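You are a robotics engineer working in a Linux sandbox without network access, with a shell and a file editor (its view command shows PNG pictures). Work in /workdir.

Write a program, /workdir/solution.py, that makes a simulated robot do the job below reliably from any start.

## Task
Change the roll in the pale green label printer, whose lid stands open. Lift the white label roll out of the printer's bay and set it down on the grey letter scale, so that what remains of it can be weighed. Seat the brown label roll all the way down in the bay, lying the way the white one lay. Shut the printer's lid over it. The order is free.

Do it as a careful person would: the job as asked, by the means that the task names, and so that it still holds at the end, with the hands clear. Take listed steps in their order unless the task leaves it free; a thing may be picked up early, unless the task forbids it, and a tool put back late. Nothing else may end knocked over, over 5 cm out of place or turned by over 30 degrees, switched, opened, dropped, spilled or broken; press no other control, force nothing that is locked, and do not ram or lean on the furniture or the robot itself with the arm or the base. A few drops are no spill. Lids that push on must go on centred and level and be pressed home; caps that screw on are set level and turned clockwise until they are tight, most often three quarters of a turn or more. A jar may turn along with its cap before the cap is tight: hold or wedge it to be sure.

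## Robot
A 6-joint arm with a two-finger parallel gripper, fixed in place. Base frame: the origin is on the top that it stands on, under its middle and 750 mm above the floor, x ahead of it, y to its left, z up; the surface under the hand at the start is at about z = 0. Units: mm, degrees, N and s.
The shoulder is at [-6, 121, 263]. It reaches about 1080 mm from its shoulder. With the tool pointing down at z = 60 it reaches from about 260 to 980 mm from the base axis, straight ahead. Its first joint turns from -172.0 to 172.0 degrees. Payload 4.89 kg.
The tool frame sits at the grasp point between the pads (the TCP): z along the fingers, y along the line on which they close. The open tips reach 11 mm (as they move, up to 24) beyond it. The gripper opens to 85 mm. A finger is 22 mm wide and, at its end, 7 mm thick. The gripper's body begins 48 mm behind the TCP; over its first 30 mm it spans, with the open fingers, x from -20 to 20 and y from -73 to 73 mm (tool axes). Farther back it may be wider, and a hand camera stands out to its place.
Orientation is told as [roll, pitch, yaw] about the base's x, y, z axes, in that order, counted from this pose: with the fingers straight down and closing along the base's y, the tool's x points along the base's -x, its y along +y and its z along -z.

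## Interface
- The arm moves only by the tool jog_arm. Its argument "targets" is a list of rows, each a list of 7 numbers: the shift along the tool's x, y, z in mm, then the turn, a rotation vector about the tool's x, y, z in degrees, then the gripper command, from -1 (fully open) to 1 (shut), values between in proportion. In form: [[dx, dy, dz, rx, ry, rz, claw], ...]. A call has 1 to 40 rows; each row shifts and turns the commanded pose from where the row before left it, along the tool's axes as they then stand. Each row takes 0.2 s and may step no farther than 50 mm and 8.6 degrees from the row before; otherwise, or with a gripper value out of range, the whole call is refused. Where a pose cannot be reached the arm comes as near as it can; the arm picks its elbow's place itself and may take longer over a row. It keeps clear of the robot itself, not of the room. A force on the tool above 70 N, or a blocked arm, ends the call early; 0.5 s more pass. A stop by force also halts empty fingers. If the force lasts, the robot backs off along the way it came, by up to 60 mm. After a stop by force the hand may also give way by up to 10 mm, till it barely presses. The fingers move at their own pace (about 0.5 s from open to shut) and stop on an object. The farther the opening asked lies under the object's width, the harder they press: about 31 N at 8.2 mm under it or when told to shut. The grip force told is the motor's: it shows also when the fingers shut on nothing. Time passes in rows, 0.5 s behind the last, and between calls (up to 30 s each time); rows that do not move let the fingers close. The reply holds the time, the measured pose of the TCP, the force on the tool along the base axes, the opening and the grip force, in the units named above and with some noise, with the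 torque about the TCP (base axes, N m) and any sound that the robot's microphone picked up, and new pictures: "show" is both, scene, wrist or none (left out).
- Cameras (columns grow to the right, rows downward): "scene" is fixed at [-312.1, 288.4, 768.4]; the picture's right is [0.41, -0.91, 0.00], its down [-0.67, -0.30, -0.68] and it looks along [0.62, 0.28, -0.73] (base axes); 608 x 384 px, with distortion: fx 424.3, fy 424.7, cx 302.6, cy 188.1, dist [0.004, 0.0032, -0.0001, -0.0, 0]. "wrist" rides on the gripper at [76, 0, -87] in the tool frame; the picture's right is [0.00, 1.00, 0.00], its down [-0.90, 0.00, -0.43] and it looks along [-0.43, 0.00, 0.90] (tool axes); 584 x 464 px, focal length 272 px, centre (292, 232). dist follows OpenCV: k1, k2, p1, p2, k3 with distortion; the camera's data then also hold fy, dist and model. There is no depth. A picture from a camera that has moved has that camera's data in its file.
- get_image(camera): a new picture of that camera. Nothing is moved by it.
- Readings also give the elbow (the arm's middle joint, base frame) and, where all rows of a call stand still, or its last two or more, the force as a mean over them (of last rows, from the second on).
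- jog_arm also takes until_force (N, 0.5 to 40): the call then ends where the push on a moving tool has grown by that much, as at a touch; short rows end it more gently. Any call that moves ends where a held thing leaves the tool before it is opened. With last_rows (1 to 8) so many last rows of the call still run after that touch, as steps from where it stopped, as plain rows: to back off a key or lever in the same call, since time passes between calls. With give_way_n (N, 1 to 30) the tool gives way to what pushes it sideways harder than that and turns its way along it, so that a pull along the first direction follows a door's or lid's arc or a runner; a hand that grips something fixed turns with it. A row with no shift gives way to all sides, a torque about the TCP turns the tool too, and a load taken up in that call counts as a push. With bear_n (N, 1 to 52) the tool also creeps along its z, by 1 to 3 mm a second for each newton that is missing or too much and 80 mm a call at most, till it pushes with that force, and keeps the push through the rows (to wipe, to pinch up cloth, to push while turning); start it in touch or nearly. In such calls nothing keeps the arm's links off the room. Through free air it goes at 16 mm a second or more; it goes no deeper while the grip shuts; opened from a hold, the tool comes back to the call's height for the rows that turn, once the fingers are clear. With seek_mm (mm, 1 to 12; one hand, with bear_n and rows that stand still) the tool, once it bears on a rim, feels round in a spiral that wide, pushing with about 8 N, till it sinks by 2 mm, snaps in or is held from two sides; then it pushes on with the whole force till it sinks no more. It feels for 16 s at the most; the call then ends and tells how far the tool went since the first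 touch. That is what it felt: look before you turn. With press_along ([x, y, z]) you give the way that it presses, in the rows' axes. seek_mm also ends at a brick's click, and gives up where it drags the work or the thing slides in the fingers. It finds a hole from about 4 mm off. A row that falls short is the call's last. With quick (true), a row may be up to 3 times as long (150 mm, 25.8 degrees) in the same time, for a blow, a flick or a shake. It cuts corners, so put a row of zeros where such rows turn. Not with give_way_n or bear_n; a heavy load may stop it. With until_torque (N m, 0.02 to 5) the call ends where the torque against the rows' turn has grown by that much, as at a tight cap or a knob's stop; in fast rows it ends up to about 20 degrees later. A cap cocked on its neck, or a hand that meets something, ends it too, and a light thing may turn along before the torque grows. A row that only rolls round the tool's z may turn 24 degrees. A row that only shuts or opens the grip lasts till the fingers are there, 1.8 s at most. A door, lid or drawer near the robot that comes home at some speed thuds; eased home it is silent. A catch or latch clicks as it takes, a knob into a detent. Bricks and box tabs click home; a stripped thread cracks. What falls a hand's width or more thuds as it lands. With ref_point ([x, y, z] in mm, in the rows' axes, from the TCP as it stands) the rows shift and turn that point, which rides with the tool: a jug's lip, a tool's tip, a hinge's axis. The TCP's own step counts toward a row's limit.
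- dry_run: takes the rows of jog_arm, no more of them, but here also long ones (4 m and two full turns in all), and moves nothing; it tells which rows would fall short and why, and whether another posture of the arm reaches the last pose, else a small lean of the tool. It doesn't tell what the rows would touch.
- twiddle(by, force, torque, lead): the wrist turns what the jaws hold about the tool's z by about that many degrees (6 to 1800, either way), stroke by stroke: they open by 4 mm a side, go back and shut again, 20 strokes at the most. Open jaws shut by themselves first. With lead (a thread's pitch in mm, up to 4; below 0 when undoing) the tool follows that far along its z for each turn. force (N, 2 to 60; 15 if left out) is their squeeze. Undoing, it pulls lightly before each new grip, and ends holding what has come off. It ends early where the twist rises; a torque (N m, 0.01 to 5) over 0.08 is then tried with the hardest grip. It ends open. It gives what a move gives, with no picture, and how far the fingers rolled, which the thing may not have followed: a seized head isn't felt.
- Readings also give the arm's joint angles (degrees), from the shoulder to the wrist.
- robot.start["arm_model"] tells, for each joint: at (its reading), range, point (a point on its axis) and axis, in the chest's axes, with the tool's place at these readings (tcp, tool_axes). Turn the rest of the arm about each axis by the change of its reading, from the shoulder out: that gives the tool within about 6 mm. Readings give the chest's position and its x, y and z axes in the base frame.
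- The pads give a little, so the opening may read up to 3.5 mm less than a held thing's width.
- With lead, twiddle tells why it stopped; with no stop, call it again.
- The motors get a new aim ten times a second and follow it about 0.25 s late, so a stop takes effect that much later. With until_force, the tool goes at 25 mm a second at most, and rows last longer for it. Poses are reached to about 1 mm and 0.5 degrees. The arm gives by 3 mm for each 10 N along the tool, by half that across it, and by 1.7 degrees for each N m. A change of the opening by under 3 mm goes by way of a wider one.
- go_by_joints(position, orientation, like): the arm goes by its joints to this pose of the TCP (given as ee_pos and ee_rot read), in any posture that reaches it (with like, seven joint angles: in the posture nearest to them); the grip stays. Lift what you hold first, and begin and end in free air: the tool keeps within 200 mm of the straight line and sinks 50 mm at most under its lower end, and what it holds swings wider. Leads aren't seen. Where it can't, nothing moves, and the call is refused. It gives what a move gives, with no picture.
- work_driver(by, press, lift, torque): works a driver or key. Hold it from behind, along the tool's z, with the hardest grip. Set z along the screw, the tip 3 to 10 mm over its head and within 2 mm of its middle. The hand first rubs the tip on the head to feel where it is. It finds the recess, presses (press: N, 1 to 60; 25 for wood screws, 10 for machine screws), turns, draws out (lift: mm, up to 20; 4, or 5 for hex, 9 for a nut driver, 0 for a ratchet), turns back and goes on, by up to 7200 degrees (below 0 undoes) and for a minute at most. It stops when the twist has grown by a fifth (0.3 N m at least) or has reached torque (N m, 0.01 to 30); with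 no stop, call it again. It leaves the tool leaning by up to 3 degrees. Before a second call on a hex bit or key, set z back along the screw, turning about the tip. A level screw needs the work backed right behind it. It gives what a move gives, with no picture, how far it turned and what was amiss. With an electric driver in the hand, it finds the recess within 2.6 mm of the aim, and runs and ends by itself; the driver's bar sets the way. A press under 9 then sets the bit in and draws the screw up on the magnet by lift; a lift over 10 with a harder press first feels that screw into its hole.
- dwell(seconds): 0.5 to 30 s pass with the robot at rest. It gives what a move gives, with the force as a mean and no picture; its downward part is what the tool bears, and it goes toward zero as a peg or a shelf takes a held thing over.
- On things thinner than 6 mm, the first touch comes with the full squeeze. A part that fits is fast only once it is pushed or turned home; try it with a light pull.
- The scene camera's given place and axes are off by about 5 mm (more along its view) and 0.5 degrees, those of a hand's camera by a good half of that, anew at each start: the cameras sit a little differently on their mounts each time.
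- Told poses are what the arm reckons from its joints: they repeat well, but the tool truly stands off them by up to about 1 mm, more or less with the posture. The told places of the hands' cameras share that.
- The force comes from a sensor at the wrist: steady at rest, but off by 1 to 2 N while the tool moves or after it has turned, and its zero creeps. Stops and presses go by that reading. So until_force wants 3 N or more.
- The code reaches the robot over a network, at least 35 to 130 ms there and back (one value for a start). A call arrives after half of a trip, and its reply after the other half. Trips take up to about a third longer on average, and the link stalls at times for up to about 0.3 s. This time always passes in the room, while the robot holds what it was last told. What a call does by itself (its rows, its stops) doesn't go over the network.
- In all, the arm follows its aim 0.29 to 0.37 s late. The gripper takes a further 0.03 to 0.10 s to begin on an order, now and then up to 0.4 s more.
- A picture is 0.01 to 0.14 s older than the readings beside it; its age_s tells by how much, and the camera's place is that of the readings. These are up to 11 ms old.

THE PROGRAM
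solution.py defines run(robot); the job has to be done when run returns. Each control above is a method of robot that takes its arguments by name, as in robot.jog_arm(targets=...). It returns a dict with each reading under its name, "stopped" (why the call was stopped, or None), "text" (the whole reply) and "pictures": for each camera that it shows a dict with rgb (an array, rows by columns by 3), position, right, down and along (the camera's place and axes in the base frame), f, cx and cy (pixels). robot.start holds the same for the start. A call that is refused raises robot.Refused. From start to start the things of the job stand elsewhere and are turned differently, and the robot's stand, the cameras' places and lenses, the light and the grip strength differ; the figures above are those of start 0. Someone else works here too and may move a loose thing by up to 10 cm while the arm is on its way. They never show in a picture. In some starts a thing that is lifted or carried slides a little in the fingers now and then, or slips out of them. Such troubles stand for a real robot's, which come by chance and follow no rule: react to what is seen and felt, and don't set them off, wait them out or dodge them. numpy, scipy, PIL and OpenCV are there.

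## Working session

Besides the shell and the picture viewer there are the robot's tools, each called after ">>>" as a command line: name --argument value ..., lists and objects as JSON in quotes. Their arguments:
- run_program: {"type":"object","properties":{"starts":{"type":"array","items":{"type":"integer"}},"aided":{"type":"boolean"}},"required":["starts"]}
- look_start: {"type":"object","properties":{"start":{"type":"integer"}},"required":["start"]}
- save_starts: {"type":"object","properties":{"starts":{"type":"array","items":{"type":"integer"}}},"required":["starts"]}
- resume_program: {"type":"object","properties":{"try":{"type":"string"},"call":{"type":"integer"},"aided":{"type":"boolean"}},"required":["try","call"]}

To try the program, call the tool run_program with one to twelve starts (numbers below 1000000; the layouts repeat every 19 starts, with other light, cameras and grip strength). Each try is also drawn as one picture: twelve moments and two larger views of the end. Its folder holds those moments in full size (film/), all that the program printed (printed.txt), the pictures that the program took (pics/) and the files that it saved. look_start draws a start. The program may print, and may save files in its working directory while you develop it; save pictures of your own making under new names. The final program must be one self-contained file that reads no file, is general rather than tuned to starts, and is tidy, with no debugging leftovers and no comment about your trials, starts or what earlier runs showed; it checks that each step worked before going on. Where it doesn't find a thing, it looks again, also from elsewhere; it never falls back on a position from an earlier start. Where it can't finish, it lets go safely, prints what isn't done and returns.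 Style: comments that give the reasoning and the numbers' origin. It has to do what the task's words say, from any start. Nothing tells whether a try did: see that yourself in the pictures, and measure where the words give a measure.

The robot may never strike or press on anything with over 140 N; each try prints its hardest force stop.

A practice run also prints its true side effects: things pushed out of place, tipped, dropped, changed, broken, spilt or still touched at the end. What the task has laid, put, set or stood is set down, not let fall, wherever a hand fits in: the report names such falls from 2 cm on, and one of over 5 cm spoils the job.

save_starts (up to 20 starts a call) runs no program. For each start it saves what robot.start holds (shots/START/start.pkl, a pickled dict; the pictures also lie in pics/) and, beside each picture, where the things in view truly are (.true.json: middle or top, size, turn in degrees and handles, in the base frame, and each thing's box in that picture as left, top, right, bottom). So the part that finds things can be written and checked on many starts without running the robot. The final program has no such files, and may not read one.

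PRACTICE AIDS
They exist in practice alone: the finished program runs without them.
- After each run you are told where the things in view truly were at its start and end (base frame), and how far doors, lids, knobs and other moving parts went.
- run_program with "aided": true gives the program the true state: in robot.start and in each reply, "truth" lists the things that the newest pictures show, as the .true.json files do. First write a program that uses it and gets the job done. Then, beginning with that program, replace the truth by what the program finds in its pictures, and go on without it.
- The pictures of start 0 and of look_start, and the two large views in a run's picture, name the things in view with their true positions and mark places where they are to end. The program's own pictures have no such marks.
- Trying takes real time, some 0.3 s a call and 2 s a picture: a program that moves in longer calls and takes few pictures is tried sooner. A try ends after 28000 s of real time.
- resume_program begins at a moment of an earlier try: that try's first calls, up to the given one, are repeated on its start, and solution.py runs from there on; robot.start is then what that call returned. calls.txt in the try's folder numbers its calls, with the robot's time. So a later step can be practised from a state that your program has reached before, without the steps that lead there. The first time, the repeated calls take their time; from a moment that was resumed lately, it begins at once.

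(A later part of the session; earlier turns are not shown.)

```bash
cd /workdir && ls dev runs && wc -l dev/p*.py && cat dev/p2_arm.py
```

```text
dev:
base.py
build.sh
cam.py
e1.py
e2.py
e3.py
e4.py
e5.py
geo.py
mont.py
p1_vision.py
p2_arm.py
p3_job.py
p9_log.py
show.py
t_scene.py

runs:
002_start0
003_start0
004_start0
005_start0
008_start0
009_start0
009_start7
  415 dev/p1_vision.py
  191 dev/p2_arm.py
  394 dev/p3_job.py
   42 dev/p9_log.py
 1042 total


# --------------------------------------------------------------------- the arm
class Trouble(Exception):
    """A step did not work out; it may be tried again."""


class Missing(Trouble):
    """Trying again would not help."""


class Slipped(Trouble):
    def __init__(self, kind):
        super().__init__(f"the {kind.name} slipped out of the fingers")
        self.kind = kind


FINGERS_DOWN = np.diag([-1.0, 1.0, -1.0, 1.0])
FULL_OPENING = 85.0
# Row lengths; a row lasts 0.2 s. The arm stops 0.3 s late and gives 0.3 mm per
# newton, so a touch overshoots by about 6 N at CREEP and 15 N at WARY.
BRISK, STEADY, WARY, CREEP = 40.0, 22.0, 3.0, 1.2
ROW_TURN = 8.0
TOUCH = 5.0                     # well over the 2 N that the moving sensor errs by


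def hand_pose(position, heading, lean=0.0):
    """The camera trails the fingers and looks along `heading`; `lean` swings the
    fingertips that way. The fingers always close along a level line."""
    return frame(position, yaw=heading, pitch=-lean) @ FINGERS_DOWN


def heading_of(pose):
    return np.degrees(np.arctan2(-pose[0, 1], pose[1, 1]))


def backed_off(pose, distance):
    return pose @ frame((0, 0, -distance))


def at_height(pose, height):
    """The pose drawn back along the fingers, which never needs more reach."""
    return backed_off(pose, (height - pose[2, 3]) / -pose[2, 2])


def difference(start, end):
    """Shift and rotation vector from one pose to another, in the first one's axes."""
    step = np.linalg.inv(start) @ end
    return step[:3, 3], Rotation.from_matrix(step[:3, :3]).as_rotvec(degrees=True)


def stepped(pose, shift, turn):
    step = frame(shift)
    step[:3, :3] = Rotation.from_rotvec(turn, degrees=True).as_matrix()
    return pose @ step


class Arm:
    """Moves the hand to poses in the base frame and watches the grip."""

    WRIST_OFFSET = 127.0        # the hand rides this far left of the first joint's plane

    def __init__(self, robot):
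        self.robot = robot
        self.reply = robot.start
        self.hub = np.array(robot.start["arm_model"]["point"][0][:2])
        self.aim = self.pose    # rows count from the commanded pose, not the measured one
        self.claw = -1.0
        self.held = None

    @property
    def pose(self):
        roll, pitch, yaw = self.reply["ee_rot"]
        return frame(self.reply["ee_pos"], yaw, pitch, roll) @ FINGERS_DOWN

    @property
    def opening(self):
        return self.reply["width"]

    def polar(self, point):
        x, y = np.asarray(point)[:2] - self.hub
        return np.hypot(x, y), np.degrees(np.arctan2(y, x))

    def from_polar(self, radius, bearing, height):
        return place(frame((*self.hub, height), yaw=bearing), (radius, 0, 0))

    def first_and_last_joint(self, pose):
        radius, bearing = self.polar(pose[:3, 3])
        first = bearing - np.degrees(np.arcsin(min(self.WRIST_OFFSET / radius, 1.0)))
        return first, wrap(first - heading_of(pose))

    def path(self, targets, step, turn_step=ROW_TURN):
        """Poses along straight lines through the targets. The hand swings the
        way round that keeps the last joint off its ends."""
        poses = [self.aim]
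        for end in targets:
            start = poses[-1]
            first, last = np.subtract(self.first_and_last_joint(end), self.first_and_last_joint(start))
            swing = wrap(first) - last
            _, tip = difference(start, frame(yaw=-swing) @ end)
            shift = end[:3, 3] - start[:3, 3]
            count = int(np.ceil(max(np.linalg.norm(shift) / step,
                                    (abs(swing) + np.linalg.norm(tip)) / turn_step, 1)))
            for share in np.arange(1, count + 1) / count:
                pose = frame(yaw=swing * share) @ stepped(start, (0, 0, 0), tip * share)
                pose[:3, 3] = start[:3, 3] + shift * share
                poses.append(pose)
        return poses

    def rows(self, poses):
        return [np.concatenate([*difference(a, b), [self.claw]]).tolist() for a, b in zip(poses, poses[1:])]

    def reaches(self, *targets):
        try:
            reply = self.robot.dry_run(targets=self.rows(self.path(targets, 200, 45)))
        except self.robot.Refused:
            return False
        return "would fall short" not in reply["text"]

    def _jog(self, poses, **options):
        try:
            self.reply = self.robot.jog_arm(targets=self.rows(poses), **options)
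        except self.robot.Refused as refusal:
            raise Trouble(f"a move was refused: {refusal}") from refusal
        # Poses are reached to about 1 mm, so a reading only trims the reckoned
        # aim; after a stop the aim is where the tool is.
        shift, turn = difference(poses[-1], self.pose)
        arrived = not self.reply["stopped"] and np.linalg.norm(shift) < 6 and np.linalg.norm(turn) < 3
        trust = 0.35 if arrived and np.linalg.norm(shift) < 1.5 else 1.0
        self.aim = stepped(poses[-1], trust * shift, trust * turn)
        if self.held and self.opening < ROLL_WIDTH - 6:
            lost, self.held = self.held, None
            raise Slipped(lost)
        return arrived

    def move(self, *targets, step=BRISK):
        poses = self.path(targets, min(step, STEADY) if self.held else step)
        for first in range(0, len(poses) - 1, 40):
            if not self._jog(poses[first:first + 41]):
                raise Trouble(f"a move fell short: {self.reply['stopped'] or 'out of reach'}")

    def feel(self, *targets, step, force=TOUCH):
        """Move until something is touched; tells whether something was."""
        poses = self.path(targets, step)
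        return not all(self._jog(poses[first:first + 41], until_force=force)
                       for first in range(0, len(poses) - 1, 40))

    def rest(self, rows=1, **options):
        self._jog([self.aim] * (rows + 1), **options)

    def set_opening(self, opening):
        self.held = None
        self.claw = 1 - 2 * opening / FULL_OPENING
        self.rest(3)            # the fingers may begin up to 0.5 s late


# ------------------------------------------------------ keeping off the printer
def filled(parts):
    """Points along every line between two corners of each convex part."""
    shares = np.linspace(0, 1, 9)[:, None]
    return np.vstack([a + shares * (b - a) for part in parts for a, b in itertools.combinations(part, 2)])


# Halfway between the roll's width (52) and the opening at which the fingers'
# backs brush the bay's walls (65).
BAY_OPENING = 58.5
# Elsewhere the fingers may stand wider, but still land on the axle if too low.
DESK_OPENING = 70.0
# From the axle up to the TCP: the tips end 1.5 over the prongs of the forks.
GRIP_HEIGHT = PRONG_TOP - SEAT_HEIGHT + 1.5 + tip_reach(ROLL_WIDTH)

HAND_BODY = np.array([(42 * np.cos(a), 42 * np.sin(a), z)
                      for a in np.radians(np.arange(0, 360, 45)) for z in (-70, -170)])
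HAND_CAMERA = CAMERA_IN_TOOL + box((-28, 28), (-24, 24), (-35, 15))
HAND_POINTS = filled([*finger_parts(BAY_OPENING), HAND_BODY, HAND_CAMERA])
HELD_POINTS = np.vstack([ROLL_SHAPE, AXLE_SHAPE]) + (0, 0, GRIP_HEIGHT)
# Deck with keys, two side walls and the back wall, round a bay of 78 by 90.
PRINTER_BLOCKS = [((-104, -52, 0), (-39, 52, 73)), ((-39, 45, 0), (46, 52, 70)),
                  ((-39, -52, 0), (46, -45, 70)), ((39, -52, 0), (46, 52, 70))]
LID_BLOCKS = [((-LID_LENGTH, -52, -3), (0, 52, 3)), ((-LID_TAB_END, -18, 0), (-78, 18, 10))]


def crowding(points, poses, printer, margin=12.0):
    """How far the points, carried through the poses, come inside a margin round
    the printer's blocks, summed over the blocks. Zero means well clear."""
    swept, total = np.vstack([place(pose, points) for pose in poses]), 0.0
    for holder, blocks in ((standing_frame(printer), PRINTER_BLOCKS), (lid_frame(printer), LID_BLOCKS)):
        local = place(np.linalg.inv(holder), swept)
        for low, high in blocks:
            total += max(margin - np.maximum(low - local, local - high).max(axis=1).min(), 0.0)
    return total
```

```bash
cd /workdir && cat dev/p3_job.py
```

```text
# --------------------------------------------------------------------- the job
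TRAVEL_HEIGHT = 250.0           # of the TCP: a held roll clears the open lid (175)
CARRY_HEIGHT = 155.0            # a held roll clears the printer's body and small desk things
LOOKOUT_RADIUS, LOOKOUT_HEIGHT = 460.0, 360.0   # drawn in and high, clear of tall things
TRIES = 8


class Job:
    def __init__(self, robot):
        self.robot = robot
        self.arm = Arm(robot)
        self.mount = None       # the hand camera's correction, once it is measured
        self.known = {}         # the latest state of each thing, by name
        self.picked_from = None

    @property
    def printer(self):
        return self.known[PRINTER.name]

    def relative(self, kind, point):
        return place(np.linalg.inv(standing_frame(self.known[kind.name])), point[:3])

    def in_bay(self, point):
        return bool((abs(self.relative(PRINTER, point)[:2]) < 45).all())

    def on_pan(self, roll):
        # 45 from the pan's middle leaves the whole roll on it.
        x, y, z = self.relative(SCALE, roll)
        return max(abs(x - PAN_MIDDLE), abs(y)) < 45 and abs(z - SCALE_TOP - ROLL_RADIUS) < 10

    def by_printer(self, position, turn=0.0, lean=0.0):
        return standing_frame(self.printer) @ hand_pose(position, turn, lean)

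    # ---- getting about
    def route(self, target):
        """Up, across and down."""
        ends = [at_height(pose, TRAVEL_HEIGHT) for pose in (self.arm.aim, target)
                if pose[2, 3] < TRAVEL_HEIGHT - 5]
        return [*ends, target]

    def travel(self, target):
        shift, turn = difference(self.arm.aim, target)
        in_line = np.hypot(*shift[:2]) < 12 and np.linalg.norm(turn) < 8
        self.arm.move(*([target] if in_line else self.route(target)))

    def carry(self, target):
        """Take the held roll to the target. It enters and leaves the bay by the
        side, away from lid and keys, and goes high only if the lid is in the way."""
        for height in (CARRY_HEIGHT, TRAVEL_HEIGHT):
            way = [at_height(self.arm.aim, max(height, self.arm.aim[2, 3])), at_height(target, height)]
            outside = [pose for pose in way if not self.in_bay(pose[:3, 3])]
            if len(outside) == 1:
                side = np.copysign(130, self.relative(PRINTER, outside[0][:3, 3])[1])
                way.insert(1, self.by_printer((0, side, height)))
            across = [pose for pose in self.arm.path(way, 15) if pose[2, 3] > height - 1]
            if not crowding(np.vstack([HAND_POINTS, HELD_POINTS]), across, self.printer):
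                break
        self.arm.move(*way, target)

    def gaze(self, point, height, farthest, turn=0.0):
        """A pose with the camera over the point, or leant towards it if it is too
        far. The point then shows in the picture's upper half, clear of the fingers."""
        radius, bearing = self.arm.polar(point)
        stand = np.clip(radius - 20, 270, farthest - CAMERA_IN_TOOL[0])
        lean = np.clip(np.degrees(np.arctan2(radius - stand, height + 50)) - 12, 0, 40)
        ahead = place(frame(yaw=bearing + turn), (CAMERA_IN_TOOL[0], 0, 0))
        return hand_pose(self.arm.from_polar(stand, bearing, height) + ahead, bearing + turn, lean)

    # ---- looking
    def look(self):
        self.arm.rest(show="wrist")     # at rest, so the picture's age does no harm
        fingers = [place(self.arm.pose, part) for part in finger_parts(self.arm.opening)]
        return View(self.arm.reply["pictures"]["wrist"], self.mount, fingers)

    def look_holding(self):
        """A view with the held roll masked, and that roll's middle in the tool
        frame: it may have slid between the pads."""
        view, tool = self.look(), self.arm.pose
        fits = [fit_outline([view], self.arm.held,
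                            [*place(tool, (x, 0, GRIP_HEIGHT + z)), heading_of(tool), 0], (6, 6, 6, 1, 1))
                for x, z in ((0, 0), (0, 8), (-8, 0), (8, 0))]
        fit = max(fits, key=lambda fit: fit.support[0])
        if fit.support[0] < 0.4:
            raise Trouble(f"the {self.arm.held.name} does not show between the fingers")
        view.hide([place(roll_frame(fit.state), 1.1 * ROLL_SHAPE)])
        return view, place(np.linalg.inv(tool), fit.state[:3]) * (1, 0, 1)

    def look_down_on(self, point, turn=0.0):
        # 860 is about the arm's reach at this height with the fingers down.
        self.travel(self.gaze(point, TRAVEL_HEIGHT, 860, turn))
        if not self.arm.held and self.arm.opening < FULL_OPENING - 3:
            self.arm.set_opening(FULL_OPENING)
        return self.look()

    def look_out_at(self, point):
        self.travel(self.gaze(point, LOOKOUT_HEIGHT, LOOKOUT_RADIUS))
        return self.look()

    def scene(self):
        return View(self.robot.get_image(camera="scene")["pictures"]["scene"])

    def measure(self, views, kind, guess):
        """The thing's exact state if it lies close to the guess, else None."""
        fit = fit_outline(views, kind, guess, kind.spread)
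        if fit.support.min() < kind.least_support or not kind.heights[0] < fit.state[2] < kind.heights[1]:
            return None
        self.known[kind.name] = fit.state
        return fit.state

    def recognise(self, view, kind, near):
        """The thing, within 160 of a point: it may have been moved by 100 meanwhile."""
        for _, state in sightings(view, kind, self.known.get(kind.name) if kind is PRINTER else None):
            if np.hypot(*(state[:2] - near[:2])) < 160:
                found = self.measure([view], kind, state)
                if found is not None:
                    return found
        return None

    def surely_open_above(self, point):
        near = [(self.arm.hub, LOOKOUT_RADIUS), (self.known.get(PRINTER.name), 400),
                (self.known.get(SCALE.name), 170)]
        return any(middle is not None and np.hypot(*(point[:2] - middle[:2])) < radius
                   for middle, radius in near)

    def wide_views(self):
        """The fixed camera's view, then the hand's from a fan of lookouts; after
        each, the fixed camera's again, as the arm may have stood in its way."""
        yield self.scene()
        for kind in (PRINTER, SCALE):
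            if kind.name in self.known:
                yield self.look_down_on(self.known[kind.name])
        _, middle = self.arm.polar(self.known.get(PRINTER.name, self.arm.hub + (1, 0)))
        for swing in (0, 40, -40, 80, -80):
            yield self.look_out_at(self.arm.from_polar(520, np.clip(middle + swing, -125, 125), 0))
            yield self.scene()

    def find(self, kind):
        """Look where the thing last was, then everywhere, checking each sighting from close by."""
        last, views, checked = self.known.get(kind.name), self.wide_views(), []
        if last is not None:
            view = self.look_down_on(last)
            found = self.recognise(view, kind, last)
            if found is not None:
                return found
            views = itertools.chain([view], views)
        for view in views:
            for score, state in sightings(view, kind)[:3]:
                visits = sum(np.hypot(*(state - other)[:2]) < 40 for other in checked)
                if visits > 1:
                    continue
                checked.append(state)
                if not self.surely_open_above(state) and not (kind.marks and score > 0.88):
                    # A patch on something tall seems to lie on the desk behind it.
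                    # Go there only if a second viewpoint puts it in the same place.
                    again = sightings(self.look_out_at(state), kind)
                    if not any(np.hypot(*(state - other)[:2]) < 45 for _, other in again):
                        continue
                found = self.recognise(self.look_down_on(state, turn=-50 * visits), kind, state)
                if found is not None:
                    return found
        raise Missing(f"the {kind.name} is nowhere to be seen")

    def calibrate(self):
        """The forks leave 1.5 of play and the told camera pose errs by twice that.
        Views of the printer from several sides and heights give the camera's true mount."""
        self.find(PRINTER)
        stations = [((-20, 0, TRAVEL_HEIGHT), 75, 15), ((-20, 0, TRAVEL_HEIGHT), -75, 15),
                    ((20, 0, TRAVEL_HEIGHT), 0, 0), ((0, 0, CARRY_HEIGHT), 0, 0)]
        views = []
        for station in stations:
            if self.arm.reaches(self.by_printer(*station)):
                self.arm.move(self.by_printer(*station))
                views.append(self.look())
                if self.measure(views[-1:], PRINTER, self.printer) is None:
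                    raise Trouble("the printer is not where it was")
        fit = fit_outline(views, PRINTER, self.printer * (1, 1, 0, 1, 1), (10, 10, 0.3, 3, 3), calibrate=True)
        if len(views) < 3 or fit.support.min() < PRINTER.least_support:
            raise Trouble("the views of the printer do not agree")
        self.known[PRINTER.name], self.mount = fit.state, fit.mount

    def look_into_bay(self):
        """Check from high up that the printer stands where it stood, then look from close by."""
        heights = [CARRY_HEIGHT] if self.in_bay(self.arm.aim[:3, 3]) else [TRAVEL_HEIGHT, CARRY_HEIGHT]
        for height in heights:
            self.travel(self.by_printer((0, 0, height)))
            view = self.look()
            self.confirm(view, PRINTER)
        return view

    def confirm(self, view, kind):
        if self.measure([view], kind, self.known[kind.name]) is None:
            self.find(kind)
            raise Trouble(f"the {kind.name} did not show where it had been")

    def roll_in_bay(self, view, kind):
        for height in (SEAT_HEIGHT, PRONG_TOP + AXLE_RADIUS):
            roll = self.measure([view], kind, [*self.printer[:2], height, self.printer[3], 0])
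            if roll is not None:
                return roll
        roll = self.recognise(view, kind, self.printer)
        return roll if roll is not None and self.in_bay(roll) else None

    # ---- handling rolls
    def grip_pose(self, roll, flip, lean):
        state = roll.copy()
        if abs(state[4]) < 5:                   # a slope this small is the fit's noise
            state[4] = 0.0
            for height in (ROLL_RADIUS, SEAT_HEIGHT):
                if abs(state[2] - height) < 3:
                    state[2] = height
        if self.in_bay(roll):                   # share the room between roll and walls
            state[:3] -= standing_frame(self.printer)[:3, 1] * self.relative(PRINTER, roll)[1] / 2
        return roll_frame(state) @ backed_off(hand_pose((0, 0, 0), flip, lean), GRIP_HEIGHT)

    def choose_grip(self, roll):
        """The hand may face either way and lean about the axle. Take the most
        upright way that is within reach and keeps off the printer."""
        def cost(way):
            grip = self.grip_pose(roll, *way)
            approach = [backed_off(grip, distance) for distance in range(0, 160, 15)]
            swing = abs(self.arm.first_and_last_joint(grip)[1]
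                        - self.arm.first_and_last_joint(self.by_printer((0, 0, 0)))[1] / 2)
            return 5 * crowding(HAND_POINTS, approach, self.printer) + abs(way[1]) + swing / 10

        for way in sorted(itertools.product((0, 180), range(-30, 41, 10)), key=cost):
            if self.arm.reaches(*self.route(self.grip_pose(roll, *way))):
                return way
        raise Trouble("a roll lies out of reach")

    def pick(self, kind, roll):
        way = self.choose_grip(roll)
        # From 70 back the tips are still over the roll and the bay's rim.
        self.travel(backed_off(self.grip_pose(roll, *way), 70))
        self.arm.set_opening(BAY_OPENING if self.in_bay(roll) else DESK_OPENING)
        roll = self.measure([self.look()], kind, roll)
        if roll is None:
            raise Trouble(f"the {kind.name} did not show where it had been")
        grip = self.grip_pose(roll, *way)
        self.arm.move(backed_off(grip, 40), step=STEADY)
        if self.arm.feel(grip, step=WARY):
            if difference(self.arm.pose, grip)[0][2] > 3:
                raise Trouble(f"the fingers met something on their way to the {kind.name}")
            self.arm.move(backed_off(self.arm.aim, 3))      # the tips reach farther as they close
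        self.arm.set_opening(ROLL_WIDTH - 12)               # 8.2 under gives the full squeeze
        if abs(self.arm.opening - ROLL_WIDTH) > 4:
            raise Trouble(f"the fingers did not close on the {kind.name}'s ends")
        self.arm.held, self.picked_from = kind, grip
        self.arm.move(backed_off(grip, 20), step=2 * WARY)  # gently out of the forks

    def let_go(self):
        self.arm.set_opening(BAY_OPENING if self.in_bay(self.arm.aim[:3, 3]) else DESK_OPENING)
        self.arm.move(backed_off(self.arm.aim, 25), step=2 * WARY)

    def pose_on_scale(self, in_hand):
        """The hand's pose with the roll lying on the pan. For a far scale the
        hand leans outwards about the axle, and stops a little short of the middle."""
        middle = place(standing_frame(self.known[SCALE.name]), (PAN_MIDDLE, 0, 0))
        radius, bearing = self.arm.polar(middle)
        spare = place(frame(yaw=bearing), (20, 0, 0))       # keeps the elbow bent
        for lean, short in ((0, 0), (10, 0), (20, 0), (27, 10), (33, 20), (40, 25), (45, 30)):
            spot = self.arm.from_polar(radius - short, bearing, SCALE_TOP + ROLL_RADIUS)
            pose = hand_pose(spot, bearing, lean) @ frame(-in_hand)
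            if self.arm.reaches(*self.route(shifted(pose, spare))):
                return pose
        raise Trouble("the scale is out of reach")

    # ---- the steps
    def weigh_white_roll(self):
        if not self.arm.held:
            if SCALE.name not in self.known:
                self.find(SCALE)
            last, roll = self.known.get(WHITE_ROLL.name), None
            if last is None or self.in_bay(last):
                roll = self.roll_in_bay(self.look_into_bay(), WHITE_ROLL)
            if roll is None:
                self.find(SCALE)
                roll = self.find(WHITE_ROLL)
                if self.on_pan(roll):
                    return
            self.pick(WHITE_ROLL, roll)
        self.carry(at_height(self.pose_on_scale(np.array([0, 0, GRIP_HEIGHT])), CARRY_HEIGHT))
        view, in_hand = self.look_holding()
        self.confirm(view, SCALE)
        down = self.pose_on_scale(in_hand)
        self.arm.move(shifted(down, (0, 0, 18)))
        if not self.arm.feel(shifted(down, (0, 0, -8)), step=CREEP):
            raise Trouble("the white roll did not meet the scale")
        self.let_go()
        self.arm.move(at_height(self.arm.aim, CARRY_HEIGHT))
        roll = self.measure([self.look()], WHITE_ROLL, [*place(down, in_hand), heading_of(down), 0])
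        if not self.on_pan(self.find(WHITE_ROLL) if roll is None else roll):
            raise Trouble("the white roll did not stay on the pan")

    def lower_into_forks(self, nudge):
        """Tells whether the axle went into the slots; on the prongs it stops 10 to 12 higher."""
        self.carry(self.by_printer((0, 0, CARRY_HEIGHT)))
        view, in_hand = self.look_holding()
        self.confirm(view, PRINTER)

        def with_axle_at(height):
            return self.by_printer((nudge, 0, height)) @ frame(-in_hand)

        self.arm.move(with_axle_at(PRINTER_TOP + ROLL_RADIUS))
        if not self.arm.feel(with_axle_at(PRONG_TOP + AXLE_RADIUS + 8), step=WARY):
            self.arm.feel(with_axle_at(SEAT_HEIGHT - 6), step=CREEP)
        return self.relative(PRINTER, place(self.arm.pose, in_hand))[2] < PRONG_TOP - 2

    def seat_brown_roll(self):
        if not self.arm.held:
            if self.roll_in_bay(self.look_into_bay(), WHITE_ROLL) is not None:
                raise Missing("the white roll is still in the bay")
            self.pick(BROWN_ROLL, self.find(BROWN_ROLL))
        # Each nudge moves on by about the slots' play.
        if not any(self.lower_into_forks(nudge) for nudge in (0, 0, 1.5, -1.5, 3, -3)):
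            raise Trouble("the brown roll's axle did not enter the forks")
        self.let_go()
        roll = self.roll_in_bay(self.look_into_bay(), BROWN_ROLL)
        if roll is None or (abs(self.relative(PRINTER, roll) - (0, 0, SEAT_HEIGHT)) > (4, 6, 4)).any():
            raise Trouble("the brown roll does not lie down in the forks")

    def shut_lid(self):
        """The hinge holds the lid at any angle, so it is pushed all the way: by
        the two fingertips, one on each side of the tab, 70 from the hinge."""
        def pushing(angle):
            contact = place(frame(HINGE, pitch=angle), (-70, 0, LID_HALF_THICKNESS))
            # The fingers' front edges touch, 11 ahead of their middle.
            return self.by_printer(contact + (11, 0, tip_reach(BAY_OPENING)))

        above = self.by_printer((20, 0, TRAVEL_HEIGHT))
        self.travel(above)
        self.arm.set_opening(BAY_OPENING)
        self.confirm(self.look(), PRINTER)
        angle = self.printer[4]
        behind = shifted(pushing(angle), standing_frame(self.printer)[:3, 0] * 20)
        self.travel(shifted(behind, (0, 0, 40)))
        arc = [pushing(a) for a in np.arange(angle, 8, -8)]
        if self.arm.feel(behind, *arc, pushing(8), step=5, force=12):
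            raise Trouble("the lid did not swing freely")
        self.arm.feel(pushing(-6), step=CREEP / 2, force=8)
        gap = self.arm.pose[2, 3] - pushing(0)[2, 3]
        self.printer[4] = np.degrees(gap / 70)
        self.travel(above)
        self.confirm(self.look(), PRINTER)
        if gap > 2 or self.printer[4] > 4:
            raise Trouble("the lid is not shut")

    # ---- when things go wrong
    def get_clear(self):
        """Rise out of whatever the hand was doing, keeping hold of a roll."""
        if self.arm.aim[2, 3] < CARRY_HEIGHT - 5:
            if not self.arm.held:
                self.let_go()
            self.arm.move(at_height(self.arm.aim, CARRY_HEIGHT), step=STEADY)

    def put_back(self):
        self.carry(at_height(self.picked_from, CARRY_HEIGHT))
        self.arm.feel(backed_off(self.picked_from, -8), step=WARY)
        self.let_go()

    def attempt(self, step):
        """Run a step until it has worked; tells whether it did."""
        for _ in range(TRIES):
            try:
                self.get_clear()
                step()
                return True
            except Trouble as trouble:
                print(f"{trouble}")
                if isinstance(trouble, Missing):
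                    break
                if isinstance(trouble, Slipped):
                    self.known[trouble.kind.name] = np.array([*self.arm.pose[:2, 3], ROLL_RADIUS, 0, 0])
        if self.arm.held and step != self.put_back:
            self.attempt(self.put_back)
        return False

    def withdraw(self):
        self.arm.move(at_height(self.arm.aim, max(TRAVEL_HEIGHT, self.arm.aim[2, 3])))


def run(robot):
    job = Job(robot)
    weighed = seated = shut = False
    if job.attempt(job.calibrate):
        weighed = job.attempt(job.weigh_white_roll)
        seated = job.attempt(job.seat_brown_roll)
        shut = seated and job.attempt(job.shut_lid)
        # A roll can roll, or be moved: see that it still lies on the scale.
        weighed = weighed and job.attempt(job.weigh_white_roll)
    job.attempt(job.withdraw)
    for done, what in ((weighed, "white roll on the scale"), (seated, "brown roll seated"), (shut, "lid shut")):
        print(f"{'done' if done else 'NOT done'}: {what}")
```

```bash
cd /workdir && cat dev/p1_vision.py; cat dev/p9_log.py; cat dev/build.sh
```

```text
"""Change the roll in the label printer.

The white roll goes from the bay onto the letter scale, the brown roll goes
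into the bay's forks, and the lid is pushed shut.

Things are found by colour and silhouette, then measured by fitting their
outlines in the hand camera's pictures. Rolls are held by their flat ends,
above the axle: across the diameter the hand's knuckles would meet the lid.

Units are mm, degrees and N. Poses are 4 x 4 matrices in the base frame.
"""
import itertools
from collections import namedtuple
from typing import Callable, NamedTuple

import cv2
import numpy as np
from scipy.ndimage import binary_fill_holes, map_coordinates
from scipy.optimize import least_squares
from scipy.spatial.transform import Rotation

# ------------------------------------------------------------------ dimensions
# These are the things' own measured sizes; where they stand is always seen.

# Roll: origin in its middle, y along the axle.
ROLL_RADIUS = 23.8
ROLL_WIDTH = 52.2
AXLE_RADIUS = 4.0
AXLE_LENGTH = 76.0

# Printer: origin on the desk under the seated roll, x towards the hinge.
PRINTER_FRONT = -103.3
PRINTER_BACK = 45.3
PRINTER_SIDE = 51.6
PRINTER_TOP = 69.6
DECK_BACK = -40.7               # where the deck with the keys ends and the bay begins
KEYS = [(-81.0, -25.0, 71.0), (-81.0, 25.0, 71.0)]
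SEAT_HEIGHT = 34.0              # of the axle, down in the forks
PRONG_TOP = 42.0                # the forks' slots are 11 wide: 1.5 of play each way
HINGE = np.array([46.5, 0.0, 73.0])
LID_LENGTH = 86.0
LID_TAB_END = 102.0             # a tab, 34 wide, overhangs the lid's free edge
LID_HALF_THICKNESS = 2.5
LID_OPEN = 105.0

# Scale: origin on the desk under its middle, display and tare key towards -x.
SCALE_HALF = np.array([110.0, 85.0])
SCALE_CORNER = 20.0
SCALE_TOP = 18.0
SCALE_MARKS = [(-86.0, -55.0, 18.0), (-86.0, -9.0, 18.0), (-86.0, 9.0, 18.0)]
PAN_MIDDLE = 18.0               # the free pan, about 140 square, lies behind the display

# Hand: how far the fingertips reach beyond the TCP at each opening.
OPENINGS = [0.0, 52.0, 66.0, 85.0]
TIP_REACH = [23.6, 20.0, 16.7, 10.5]
CAMERA_IN_TOOL = np.array([76.0, 0.0, -87.0])


# -------------------------------------------------------------------- geometry
def frame(position=(0.0, 0.0, 0.0), yaw=0.0, pitch=0.0, roll=0.0):
    pose = np.eye(4)
    pose[:3, :3] = Rotation.from_euler("xyz", [roll, pitch, yaw], degrees=True).as_matrix()
    pose[:3, 3] = position
    return pose


def place(pose, points):
    return np.asarray(points, float) @ pose[:3, :3].T + pose[:3, 3]


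def shifted(pose, by):
    return frame(by) @ pose


def wrap(angle, period=360.0):
    return (angle + period / 2) % period - period / 2


def ramp(value, low, high):
    return np.clip((value - low) / (high - low), 0.0, 1.0)


def box(xs, ys, zs):
    return np.array(list(itertools.product(xs, ys, zs)), float)


def cylinder(radius, length):
    angles = np.radians(np.arange(0, 360, 7.5))
    return np.array([(radius * np.cos(a), y, radius * np.sin(a))
                     for y in (-length / 2, length / 2) for a in angles])


def tip_reach(opening):
    return float(np.interp(opening, OPENINGS, TIP_REACH))


def finger_parts(opening):
    """Convex pieces that enclose the fingers and their links, in the tool frame."""
    inner, tip = opening / 2, tip_reach(opening)
    pad = box((-12, 12), (inner, inner + 12), (tip - 40, tip))
    link = np.vstack([box((-20, 20), (inner, inner + 28), (tip - 38,)),
                      box((-20, 20), (10, 73), (-48, -78))])
    return [part * (1, side, 1) for part in (pad, link) for side in (-1, 1)]


# ---------------------------------------------------------------- what is sought
# A thing's state is (x, y, z, yaw, extra). The extra is the lid's angle for
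# the printer and the axle's slope for a roll.
ROLL_SHAPE = cylinder(ROLL_RADIUS, ROLL_WIDTH)
AXLE_SHAPE = cylinder(AXLE_RADIUS, AXLE_LENGTH)
SIDES = (-PRINTER_SIDE, PRINTER_SIDE)
BODY_SHAPE = box((PRINTER_FRONT, PRINTER_BACK), SIDES, (0, PRINTER_TOP))
DECK_SHAPE = box((PRINTER_FRONT, DECK_BACK), SIDES, (PRINTER_TOP,))
LID_SHAPE = box((-LID_LENGTH, 0), SIDES, (-LID_HALF_THICKNESS, LID_HALF_THICKNESS))
SCALE_SHAPE = np.array([(*((SCALE_HALF - SCALE_CORNER) * np.sign(way) + SCALE_CORNER * way), SCALE_TOP)
                        for way in (np.array([np.cos(a), np.sin(a)])
                                    for a in np.radians(np.arange(7.5, 360, 15)))])


def standing_frame(state):
    return frame(state[:3], yaw=state[3])


def roll_frame(state):
    return frame(state[:3], yaw=state[3], roll=state[4])


def lid_frame(printer):
    return standing_frame(printer) @ frame(HINGE, pitch=printer[4])


def printer_parts(state):
    body = standing_frame(state)
    return [place(body, BODY_SHAPE), place(body, DECK_SHAPE), place(lid_frame(state), LID_SHAPE)]


def roll_parts(state):
    return [place(roll_frame(state), ROLL_SHAPE)]


def scale_parts(state):
    return [place(standing_frame(state), SCALE_SHAPE)]


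# Against the grey desk, the printer's greenness is 0.10 to 0.18 and the brown
# roll's warmth 0.4 to 0.8; the ramps lie about halfway to neutral.
def pale_green(view):
    return ramp(view.greenness / np.sqrt(view.headroom), 0.035, 0.075) * ramp(view.warmth, 0.4, 0.25)


def brown(view):
    return ramp(view.warmth / view.headroom, 0.2, 0.35) * ramp(abs(view.greenness - 0.04), 0.18, 0.12)


def colourless(view):
    return ramp(abs(view.warmth), 0.4, 0.25) * ramp(abs(view.greenness), 0.10, 0.06)


class Kind(NamedTuple):
    name: str
    parts: Callable             # state -> convex parts in the base frame
    colour: Callable            # view -> how well each pixel's colour suits
    usual: tuple                # its state, but for place and turn
    spread: tuple               # how far a first guess at the state may be off
    heights: tuple              # between these its origin can lie
    least_support: float        # share of its outline that must show as edges
    middle: float = 0.0         # height of its silhouette's middle over the origin
    period: int = 360           # turn after which it looks the same
    marks: tuple = ()           # dark spots that tell front from back


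PRINTER = Kind("printer", printer_parts, pale_green, usual=(0, 0, 0, 0, LID_OPEN), spread=(10, 10, 1, 3, 3),
               heights=(-12, 12), least_support=0.4, middle=60.0, marks=KEYS)
SCALE = Kind("scale", scale_parts, colourless, usual=(0, 0, 0, 0, 0), spread=(10, 10, 0.5, 3, 0),
             heights=(-8, 8), least_support=0.6, middle=SCALE_TOP, marks=SCALE_MARKS)
BROWN_ROLL = Kind("brown roll", roll_parts, brown, usual=(0, 0, ROLL_RADIUS, 0, 0), spread=(10, 10, 10, 8, 3),
                  heights=(14, 105), least_support=0.65, period=180)
WHITE_ROLL = BROWN_ROLL._replace(name="white roll", colour=colourless)


# ---------------------------------------------------------------------- seeing
class View:
    """A picture with its camera. For the hand camera, `mount` corrects the told
    camera pose (shift and turn in its own axes) and `hand` masks the fingers."""

    def __init__(self, picture, mount=None, hand=()):
        self.focal = np.array([picture["f"], picture.get("fy", picture["f"])])
        self.centre = np.array([picture["cx"], picture["cy"]]) - 0.5    # as array indices
        self.told = np.eye(4)
        self.told[:3] = np.column_stack([picture[key] for key in ("right", "down", "along", "position")])
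        self.set_mount(np.zeros(6) if mount is None else mount)

        rgb = np.ascontiguousarray(picture["rgb"])
        if picture.get("dist") is not None:
            matrix = np.diag([*self.focal, 1.0])
            matrix[:2, 2] = self.centre
            rgb = cv2.undistort(rgb, matrix, np.asarray(picture["dist"], float))
        self.rgb = rgb.astype(np.float32)
        self.free = np.ones(rgb.shape[:2], bool)
        self.hide(hand)
        self._take_out_cast()

    def _take_out_cast(self):
        """The desk is dark grey and fills much of any picture: its tint is the cast."""
        soft = cv2.GaussianBlur(self.rgb, (0, 0), 0.8) + 1.0
        self.light = soft.mean(axis=2)
        # Near white, colours and cast wash out: this share of them is left.
        self.headroom = np.clip((262 - self.light) / 70, 0.2, 1.0)
        self.burnt_out = self.light > 235
        tint = soft / self.light[..., None]
        rows, columns = np.indices(self.light.shape)
        on_desk = self.on_plane(np.dstack([columns, rows]), 0.0)
        greyish = (self.free & (np.ptp(tint, axis=2) < 0.35) & (self.light > 12) & (self.light < 200)
                   & (np.linalg.norm(on_desk, axis=2) < 1200))
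        if greyish.any():
            cast = np.median(tint[greyish & (self.light <= np.median(self.light[greyish]))], axis=0)
            tint = tint / cast ** self.headroom[..., None]
        red, green, blue = np.moveaxis(tint, 2, 0)
        self.greenness = green - (red + blue) / 2
        self.warmth = red - blue

    def set_mount(self, mount):
        self.pose = self.told @ frame(mount[:3], *mount[3:])

    def project(self, points):
        seen = (np.asarray(points) - self.pose[:3, 3]) @ self.pose[:3, :3]
        return self.centre + self.focal * seen[..., :2] / np.maximum(seen[..., 2:], 10.0)

    def on_plane(self, pixels, height):
        slopes = (np.asarray(pixels) - self.centre) / self.focal
        rays = slopes @ self.pose[:3, :2].T + self.pose[:3, 2]
        return self.pose[:3, 3] + rays * (height - self.pose[2, 3]) / np.minimum(rays[..., 2:], -1e-3)

    def silhouette(self, parts, corner, shape):
        mask = np.zeros(shape, np.uint8)
        for part in parts:
            sixteenths = np.round((self.project(part) - corner) * 16).astype(np.int32)
            cv2.fillConvexPoly(mask, cv2.convexHull(sixteenths), 1, shift=4)
        return mask.astype(bool)

    def hide(self, parts):
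        self.free &= ~self.silhouette(parts, (0, 0), self.free.shape)

    def shows(self, pixels):
        return sample(self.free, pixels, order=0, mode="constant")

    def paint(self, kind):
        """How much light of the kind's colour each pixel holds."""
        return kind.colour(self) * self.light


def sample(image, pixels, order=1, mode="nearest"):
    return map_coordinates(image, [pixels[..., 1], pixels[..., 0]], order=order, mode=mode)


def match_blob(view, kind, state, blob, window):
    """Turn and shift the kind's silhouette onto a blob. Gives (score, state);
    the score is their overlap, less 0.1 if no dark mark is in its place."""
    corner = np.array([window[1].start, window[0].start])
    solid = binary_fill_holes(blob)
    holes = cv2.dilate((solid & ~blob).astype(np.uint8), np.ones((5, 5), np.uint8))
    telling = solid | (view.free & ~view.burnt_out)[window]

    def drawn(trial):
        return view.silhouette(kind.parts(trial), corner, blob.shape) & telling

    def spot(mask):
        return view.on_plane(np.argwhere(mask).mean(axis=0)[::-1] + corner, state[2] + kind.middle)[:2]

    def scored(trial):
        mask = drawn(trial)
        score = (mask & solid).sum() / (mask | solid).sum()
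        if kind.marks:
            marks = view.project(place(standing_frame(trial), kind.marks)) - corner
            score -= 0.1 * (1 - sample(holes, marks, order=0, mode="constant").mean())
        return score, trial

    def best(trials):
        return max(map(scored, trials), key=lambda entry: entry[0])

    target, turned = spot(solid), []
    for yaw in range(0, kind.period, 15):
        trial = np.array([*state[:3], yaw, state[4]])
        mask = drawn(trial)
        if mask.any():
            trial[:2] += target - spot(mask)
        turned.append(trial)
    score, state = best(turned)
    if score > 0.45:
        moves = np.vstack([np.zeros(5), np.eye(5)[[0, 1, 3]], -np.eye(5)[[0, 1, 3]]])
        for step in (8, 8, 4, 4, 4, 2, 2, 2, 1, 1):
            score, state = best(state + step * moves)
    return score, state


def blending(blob, paint, free):
    """The share of a band round the blob that has its colour too or is out of
    sight. It tells a whole thing from a floor tile or a part of something larger."""
    distance = cv2.distanceTransform(np.pad(~binary_fill_holes(blob), 8, constant_values=1)
                                     .astype(np.uint8), cv2.DIST_L2, 3)
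    alike = np.pad((paint > 0.6 * np.median(paint[blob])) | ~free, 8, constant_values=1)
    return alike[(distance > 3) & (distance < 7)].mean()


def sightings(view, kind, like=None):
    """Everything in the view that could be of this kind, as (score, state), best
    first. Blobs are cut at many brightnesses, as the light is not known."""
    usual = np.array(kind.usual if like is None else like, float)
    paint, found = view.paint(kind) * view.free, []
    for level in (20, 30, 42, 56, 72, 90, 110, 130, 150, 170, 190, 210, 230):
        mask = cv2.morphologyEx((paint > level).astype(np.uint8), cv2.MORPH_OPEN, np.ones((3, 3), np.uint8))
        count, labels, stats, middles = cv2.connectedComponentsWithStats(mask, connectivity=4)
        for label in range(1, count):
            left, top, width, height, area = stats[label]
            state = usual.copy()
            state[:2] = view.on_plane(middles[label], usual[2] + kind.middle)[:2]
            if area < 60 or np.hypot(*state[:2]) > 1250:        # specks, or far out of reach
                continue
            outline = cv2.convexHull(view.project(np.vstack(kind.parts(state))).astype(np.float32))
            if not 0.3 < area / max(cv2.contourArea(outline), 1.0) < 1.7:
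                continue
            margin = max(width, height) // 2
            window = np.s_[max(top - margin, 0):top + height + margin,
                           max(left - margin, 0):left + width + margin]
            blob = labels[window] == label
            score, state = match_blob(view, kind, state, blob, window)
            found.append((score - 0.5 * blending(blob, paint[window], view.free[window]), state))
    distinct = []
    for score, state in sorted(found, key=lambda entry: -entry[0]):
        if score > 0.55 and all(np.hypot(*(state - other)[:2]) > 30 for _, other in distinct):
            distinct.append((score, state))
    return distinct


Edges = namedtuple("Edges", "first second share normal pixel clear")


def find_edges(view, paint, part, reach):
    """Walk round a convex part's outline and seek, up to `reach` pixels to
    either side, the step where the part's colour ends. Hidden stretches are left out."""
    corners = view.project(part)
    hull = cv2.convexHull(corners.astype(np.float32), returnPoints=False)[:, 0]
    sides = corners[np.roll(hull, -1)] - corners[hull]
    lengths = np.linalg.norm(sides, axis=1) + 1e-9
    starts = np.r_[0, np.cumsum(lengths)]
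    along = np.linspace(0, starts[-1], int(np.clip(starts[-1] / 3, 30, 300)), endpoint=False)
    side = np.searchsorted(starts, along, "right") - 1
    share = ((along - starts[side]) / lengths[side])[:, None]
    points = corners[hull[side]] + share * sides[side]
    normals = sides[side, ::-1] * (1, -1) / lengths[side, None]

    offsets = np.arange(-reach, reach + 0.01, 0.25)

    def across(image, outwards):
        return sample(image, points[:, None] + normals[:, None] * (offsets + outwards)[:, None])

    step = np.linalg.norm([across(view.rgb[..., c], -0.75) - across(view.rgb[..., c], 0.75)
                           for c in range(3)], axis=0)
    inside, outside = across(paint, -2.0), across(paint, 2.0)
    # The square root keeps a bright edge far off from outbidding a dim one close by.
    merit = (np.sqrt(step) * ramp((inside - outside) / (inside + 10), 0.03, 0.15)
             * (1 - 0.3 * (offsets / (reach + 3)) ** 2))
    peak = merit.argmax(axis=1)
    clear = (merit.max(axis=1) > 4.0) & (peak > 0) & (peak < len(offsets) - 1)
    pixels = points + normals * offsets[peak, None]
    seen = view.shows(points + 3 * normals) & view.shows(points - 3 * normals)
    return Edges(*(values[seen] for values in
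                   (hull[side], np.roll(hull, -1)[side], share, normals, pixels, clear)))


def edge_errors(view, part, edges):
    corners = view.project(part)
    points = corners[edges.first] * (1 - edges.share) + corners[edges.second] * edges.share
    return ((points - edges.pixel) * edges.normal).sum(axis=1)[edges.clear]


Fit = namedtuple("Fit", "state support mount")
# How far the hand camera may sit off its told pose: mm, then degrees.
MOUNT_SPREAD = np.array([3.0, 3.0, 4.0, 0.3, 0.3, 0.3])


def fit_outline(views, kind, guess, spread, reaches=(8, 5, 3, 2), calibrate=False):
    """Fit the state to the outlines in all views; `spread` says how far each of
    its numbers may be off. Support is, for each part, the share of the visible
    outline that lies on an edge. With `calibrate`, the hand camera's mount is
    fitted too, which takes views from several sides."""
    spread = np.r_[spread, MOUNT_SPREAD] if calibrate else np.array(spread, float)
    origin = np.r_[guess, np.zeros(len(spread) - 5)]
    paints = [np.where(view.burnt_out, view.light, view.paint(kind)) for view in views]

    def parts_at(change):
        values = origin + change * spread
        if calibrate:
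            for view in views:
                view.set_mount(values[5:])
        return kind.parts(values[:5])

    def errors(change, edges):
        return [np.concatenate([edge_errors(view, part, found) for view, found in zip(views, row)])
                for part, row in zip(parts_at(change), edges)]

    def cost(change, edges, tolerance):
        # Cauchy's loss on the edges, since some belong to other things.
        off = np.concatenate(errors(change, edges)) / tolerance
        return np.r_[np.sign(off) * np.sqrt(np.log1p(off ** 2)), change]

    change = np.zeros(len(spread))
    for reach in reaches:
        edges = [[find_edges(view, paint, part, reach) for view, paint in zip(views, paints)]
                 for part in parts_at(change)]
        change = least_squares(cost, change, args=(edges, reach / 4), max_nfev=15).x
    support = [(abs(off) < 1.2).sum() / max(sum(len(found.clear) for found in row), 20)
               for off, row in zip(errors(change, edges), edges)]
    values = origin + change * spread
    return Fit(values[:5], np.array(support), values[5:])


# ===== development logging (not part of the final program)
import pickle as _pk, traceback as _tb, sys as _sys, builtins as _b
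_run, _fit = run, fit_outline
_L = {'n': 0}
def _log(*a):
    _b.print(*a, file=_L['f'], flush=True)
def print(*a):
    _b.print(*a); _log('PRINT', *a)
_TN = {'printer': 'label printer lid', 'scale': 'letter scale pan', 'brown roll': 'kraft label roll', 'white roll': 'white label roll'}
_vi = View.__init__
def _vinit(self, picture, mount=None, hand=()):
    _vi(self, picture, mount, hand); _L['n'] += 1; self.id = _L['n']; self.truth = _L.get('truth')
    p = dict(picture); p['rgb'] = cv2.imencode('.png', p['rgb'])[1]
    _L['views'][self.id] = (p, mount, hand, self.truth, _L['last'])
View.__init__ = _vinit
def fit_outline(views, kind, guess, spread, **k):
    f = _fit(views, kind, guess, spread, **k)
    t = [x for x in (views[-1].truth or []) if x['name'] == _TN[kind.name]]
    tt = [t[0].get(q) for q in ('pivot' if kind is PRINTER else 'centre', 'top', 'yaw', 'tilt', 'now') if q in t[0]] if t else ''
    who = '<'.join(x.name for x in _tb.extract_stack()[-2:-5:-1])
    _log('  FIT', who, [v.id for v in views], kind.name, np.round(f.state, 1).tolist(), 'sup', np.round(f.support, 2), np.round(f.mount, 2) if len(f.mount) else '', tt)
    _L['fits'].append((who, [v.id for v in views], kind.name, np.array(guess, float), f.state.copy(), f.support))
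    return f
class _Robot:
    def __init__(s, r): s.r = r; s.start = r.start; s.Refused = r.Refused; s.n = 0
    def __getattr__(s, name):
        def call(**k):
            o = getattr(s.r, name)(**k); s.n += 1
            if o.get('pictures'): _L['truth'] = o.get('truth')
            if 'ee_pos' in o:
                _L['last'] = {q: o[q] for q in ('ee_pos', 'ee_rot', 'width')}
                who = '<'.join(x.name for x in _tb.extract_stack()[-3:-7:-1] if x.name != '<genexpr>')
                _log(s.n, who, 't', o['time_s'], o['ee_pos'], o['ee_rot'], 'F', o['ft_force'], 'w', o['width'], o.get('heard', ''), (o['stopped'] or '')[:70])
            elif name == 'dry_run' and 'short' in o['text']: _log(s.n, 'dry', o['text'][:120])
            return o
        return call
def run(robot):
    _L.update(f=open('log.txt', 'w'), views={}, fits=[], n=0, last=None)
    try: _run(_Robot(robot))
    finally: _pk.dump((_L['views'], _L['fits']), open('views.pkl', 'wb'))
cd /workdir; if [ "$1" = final ]; then cat dev/p1_vision.py dev/p2_arm.py dev/p3_job.py > solution.py; else cat dev/p1_vision.py dev/p2_arm.py dev/p3_job.py dev/p9_log.py $1 > solution.py; fi; python3 -c "import solution"; rm -rf __pycache__
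```

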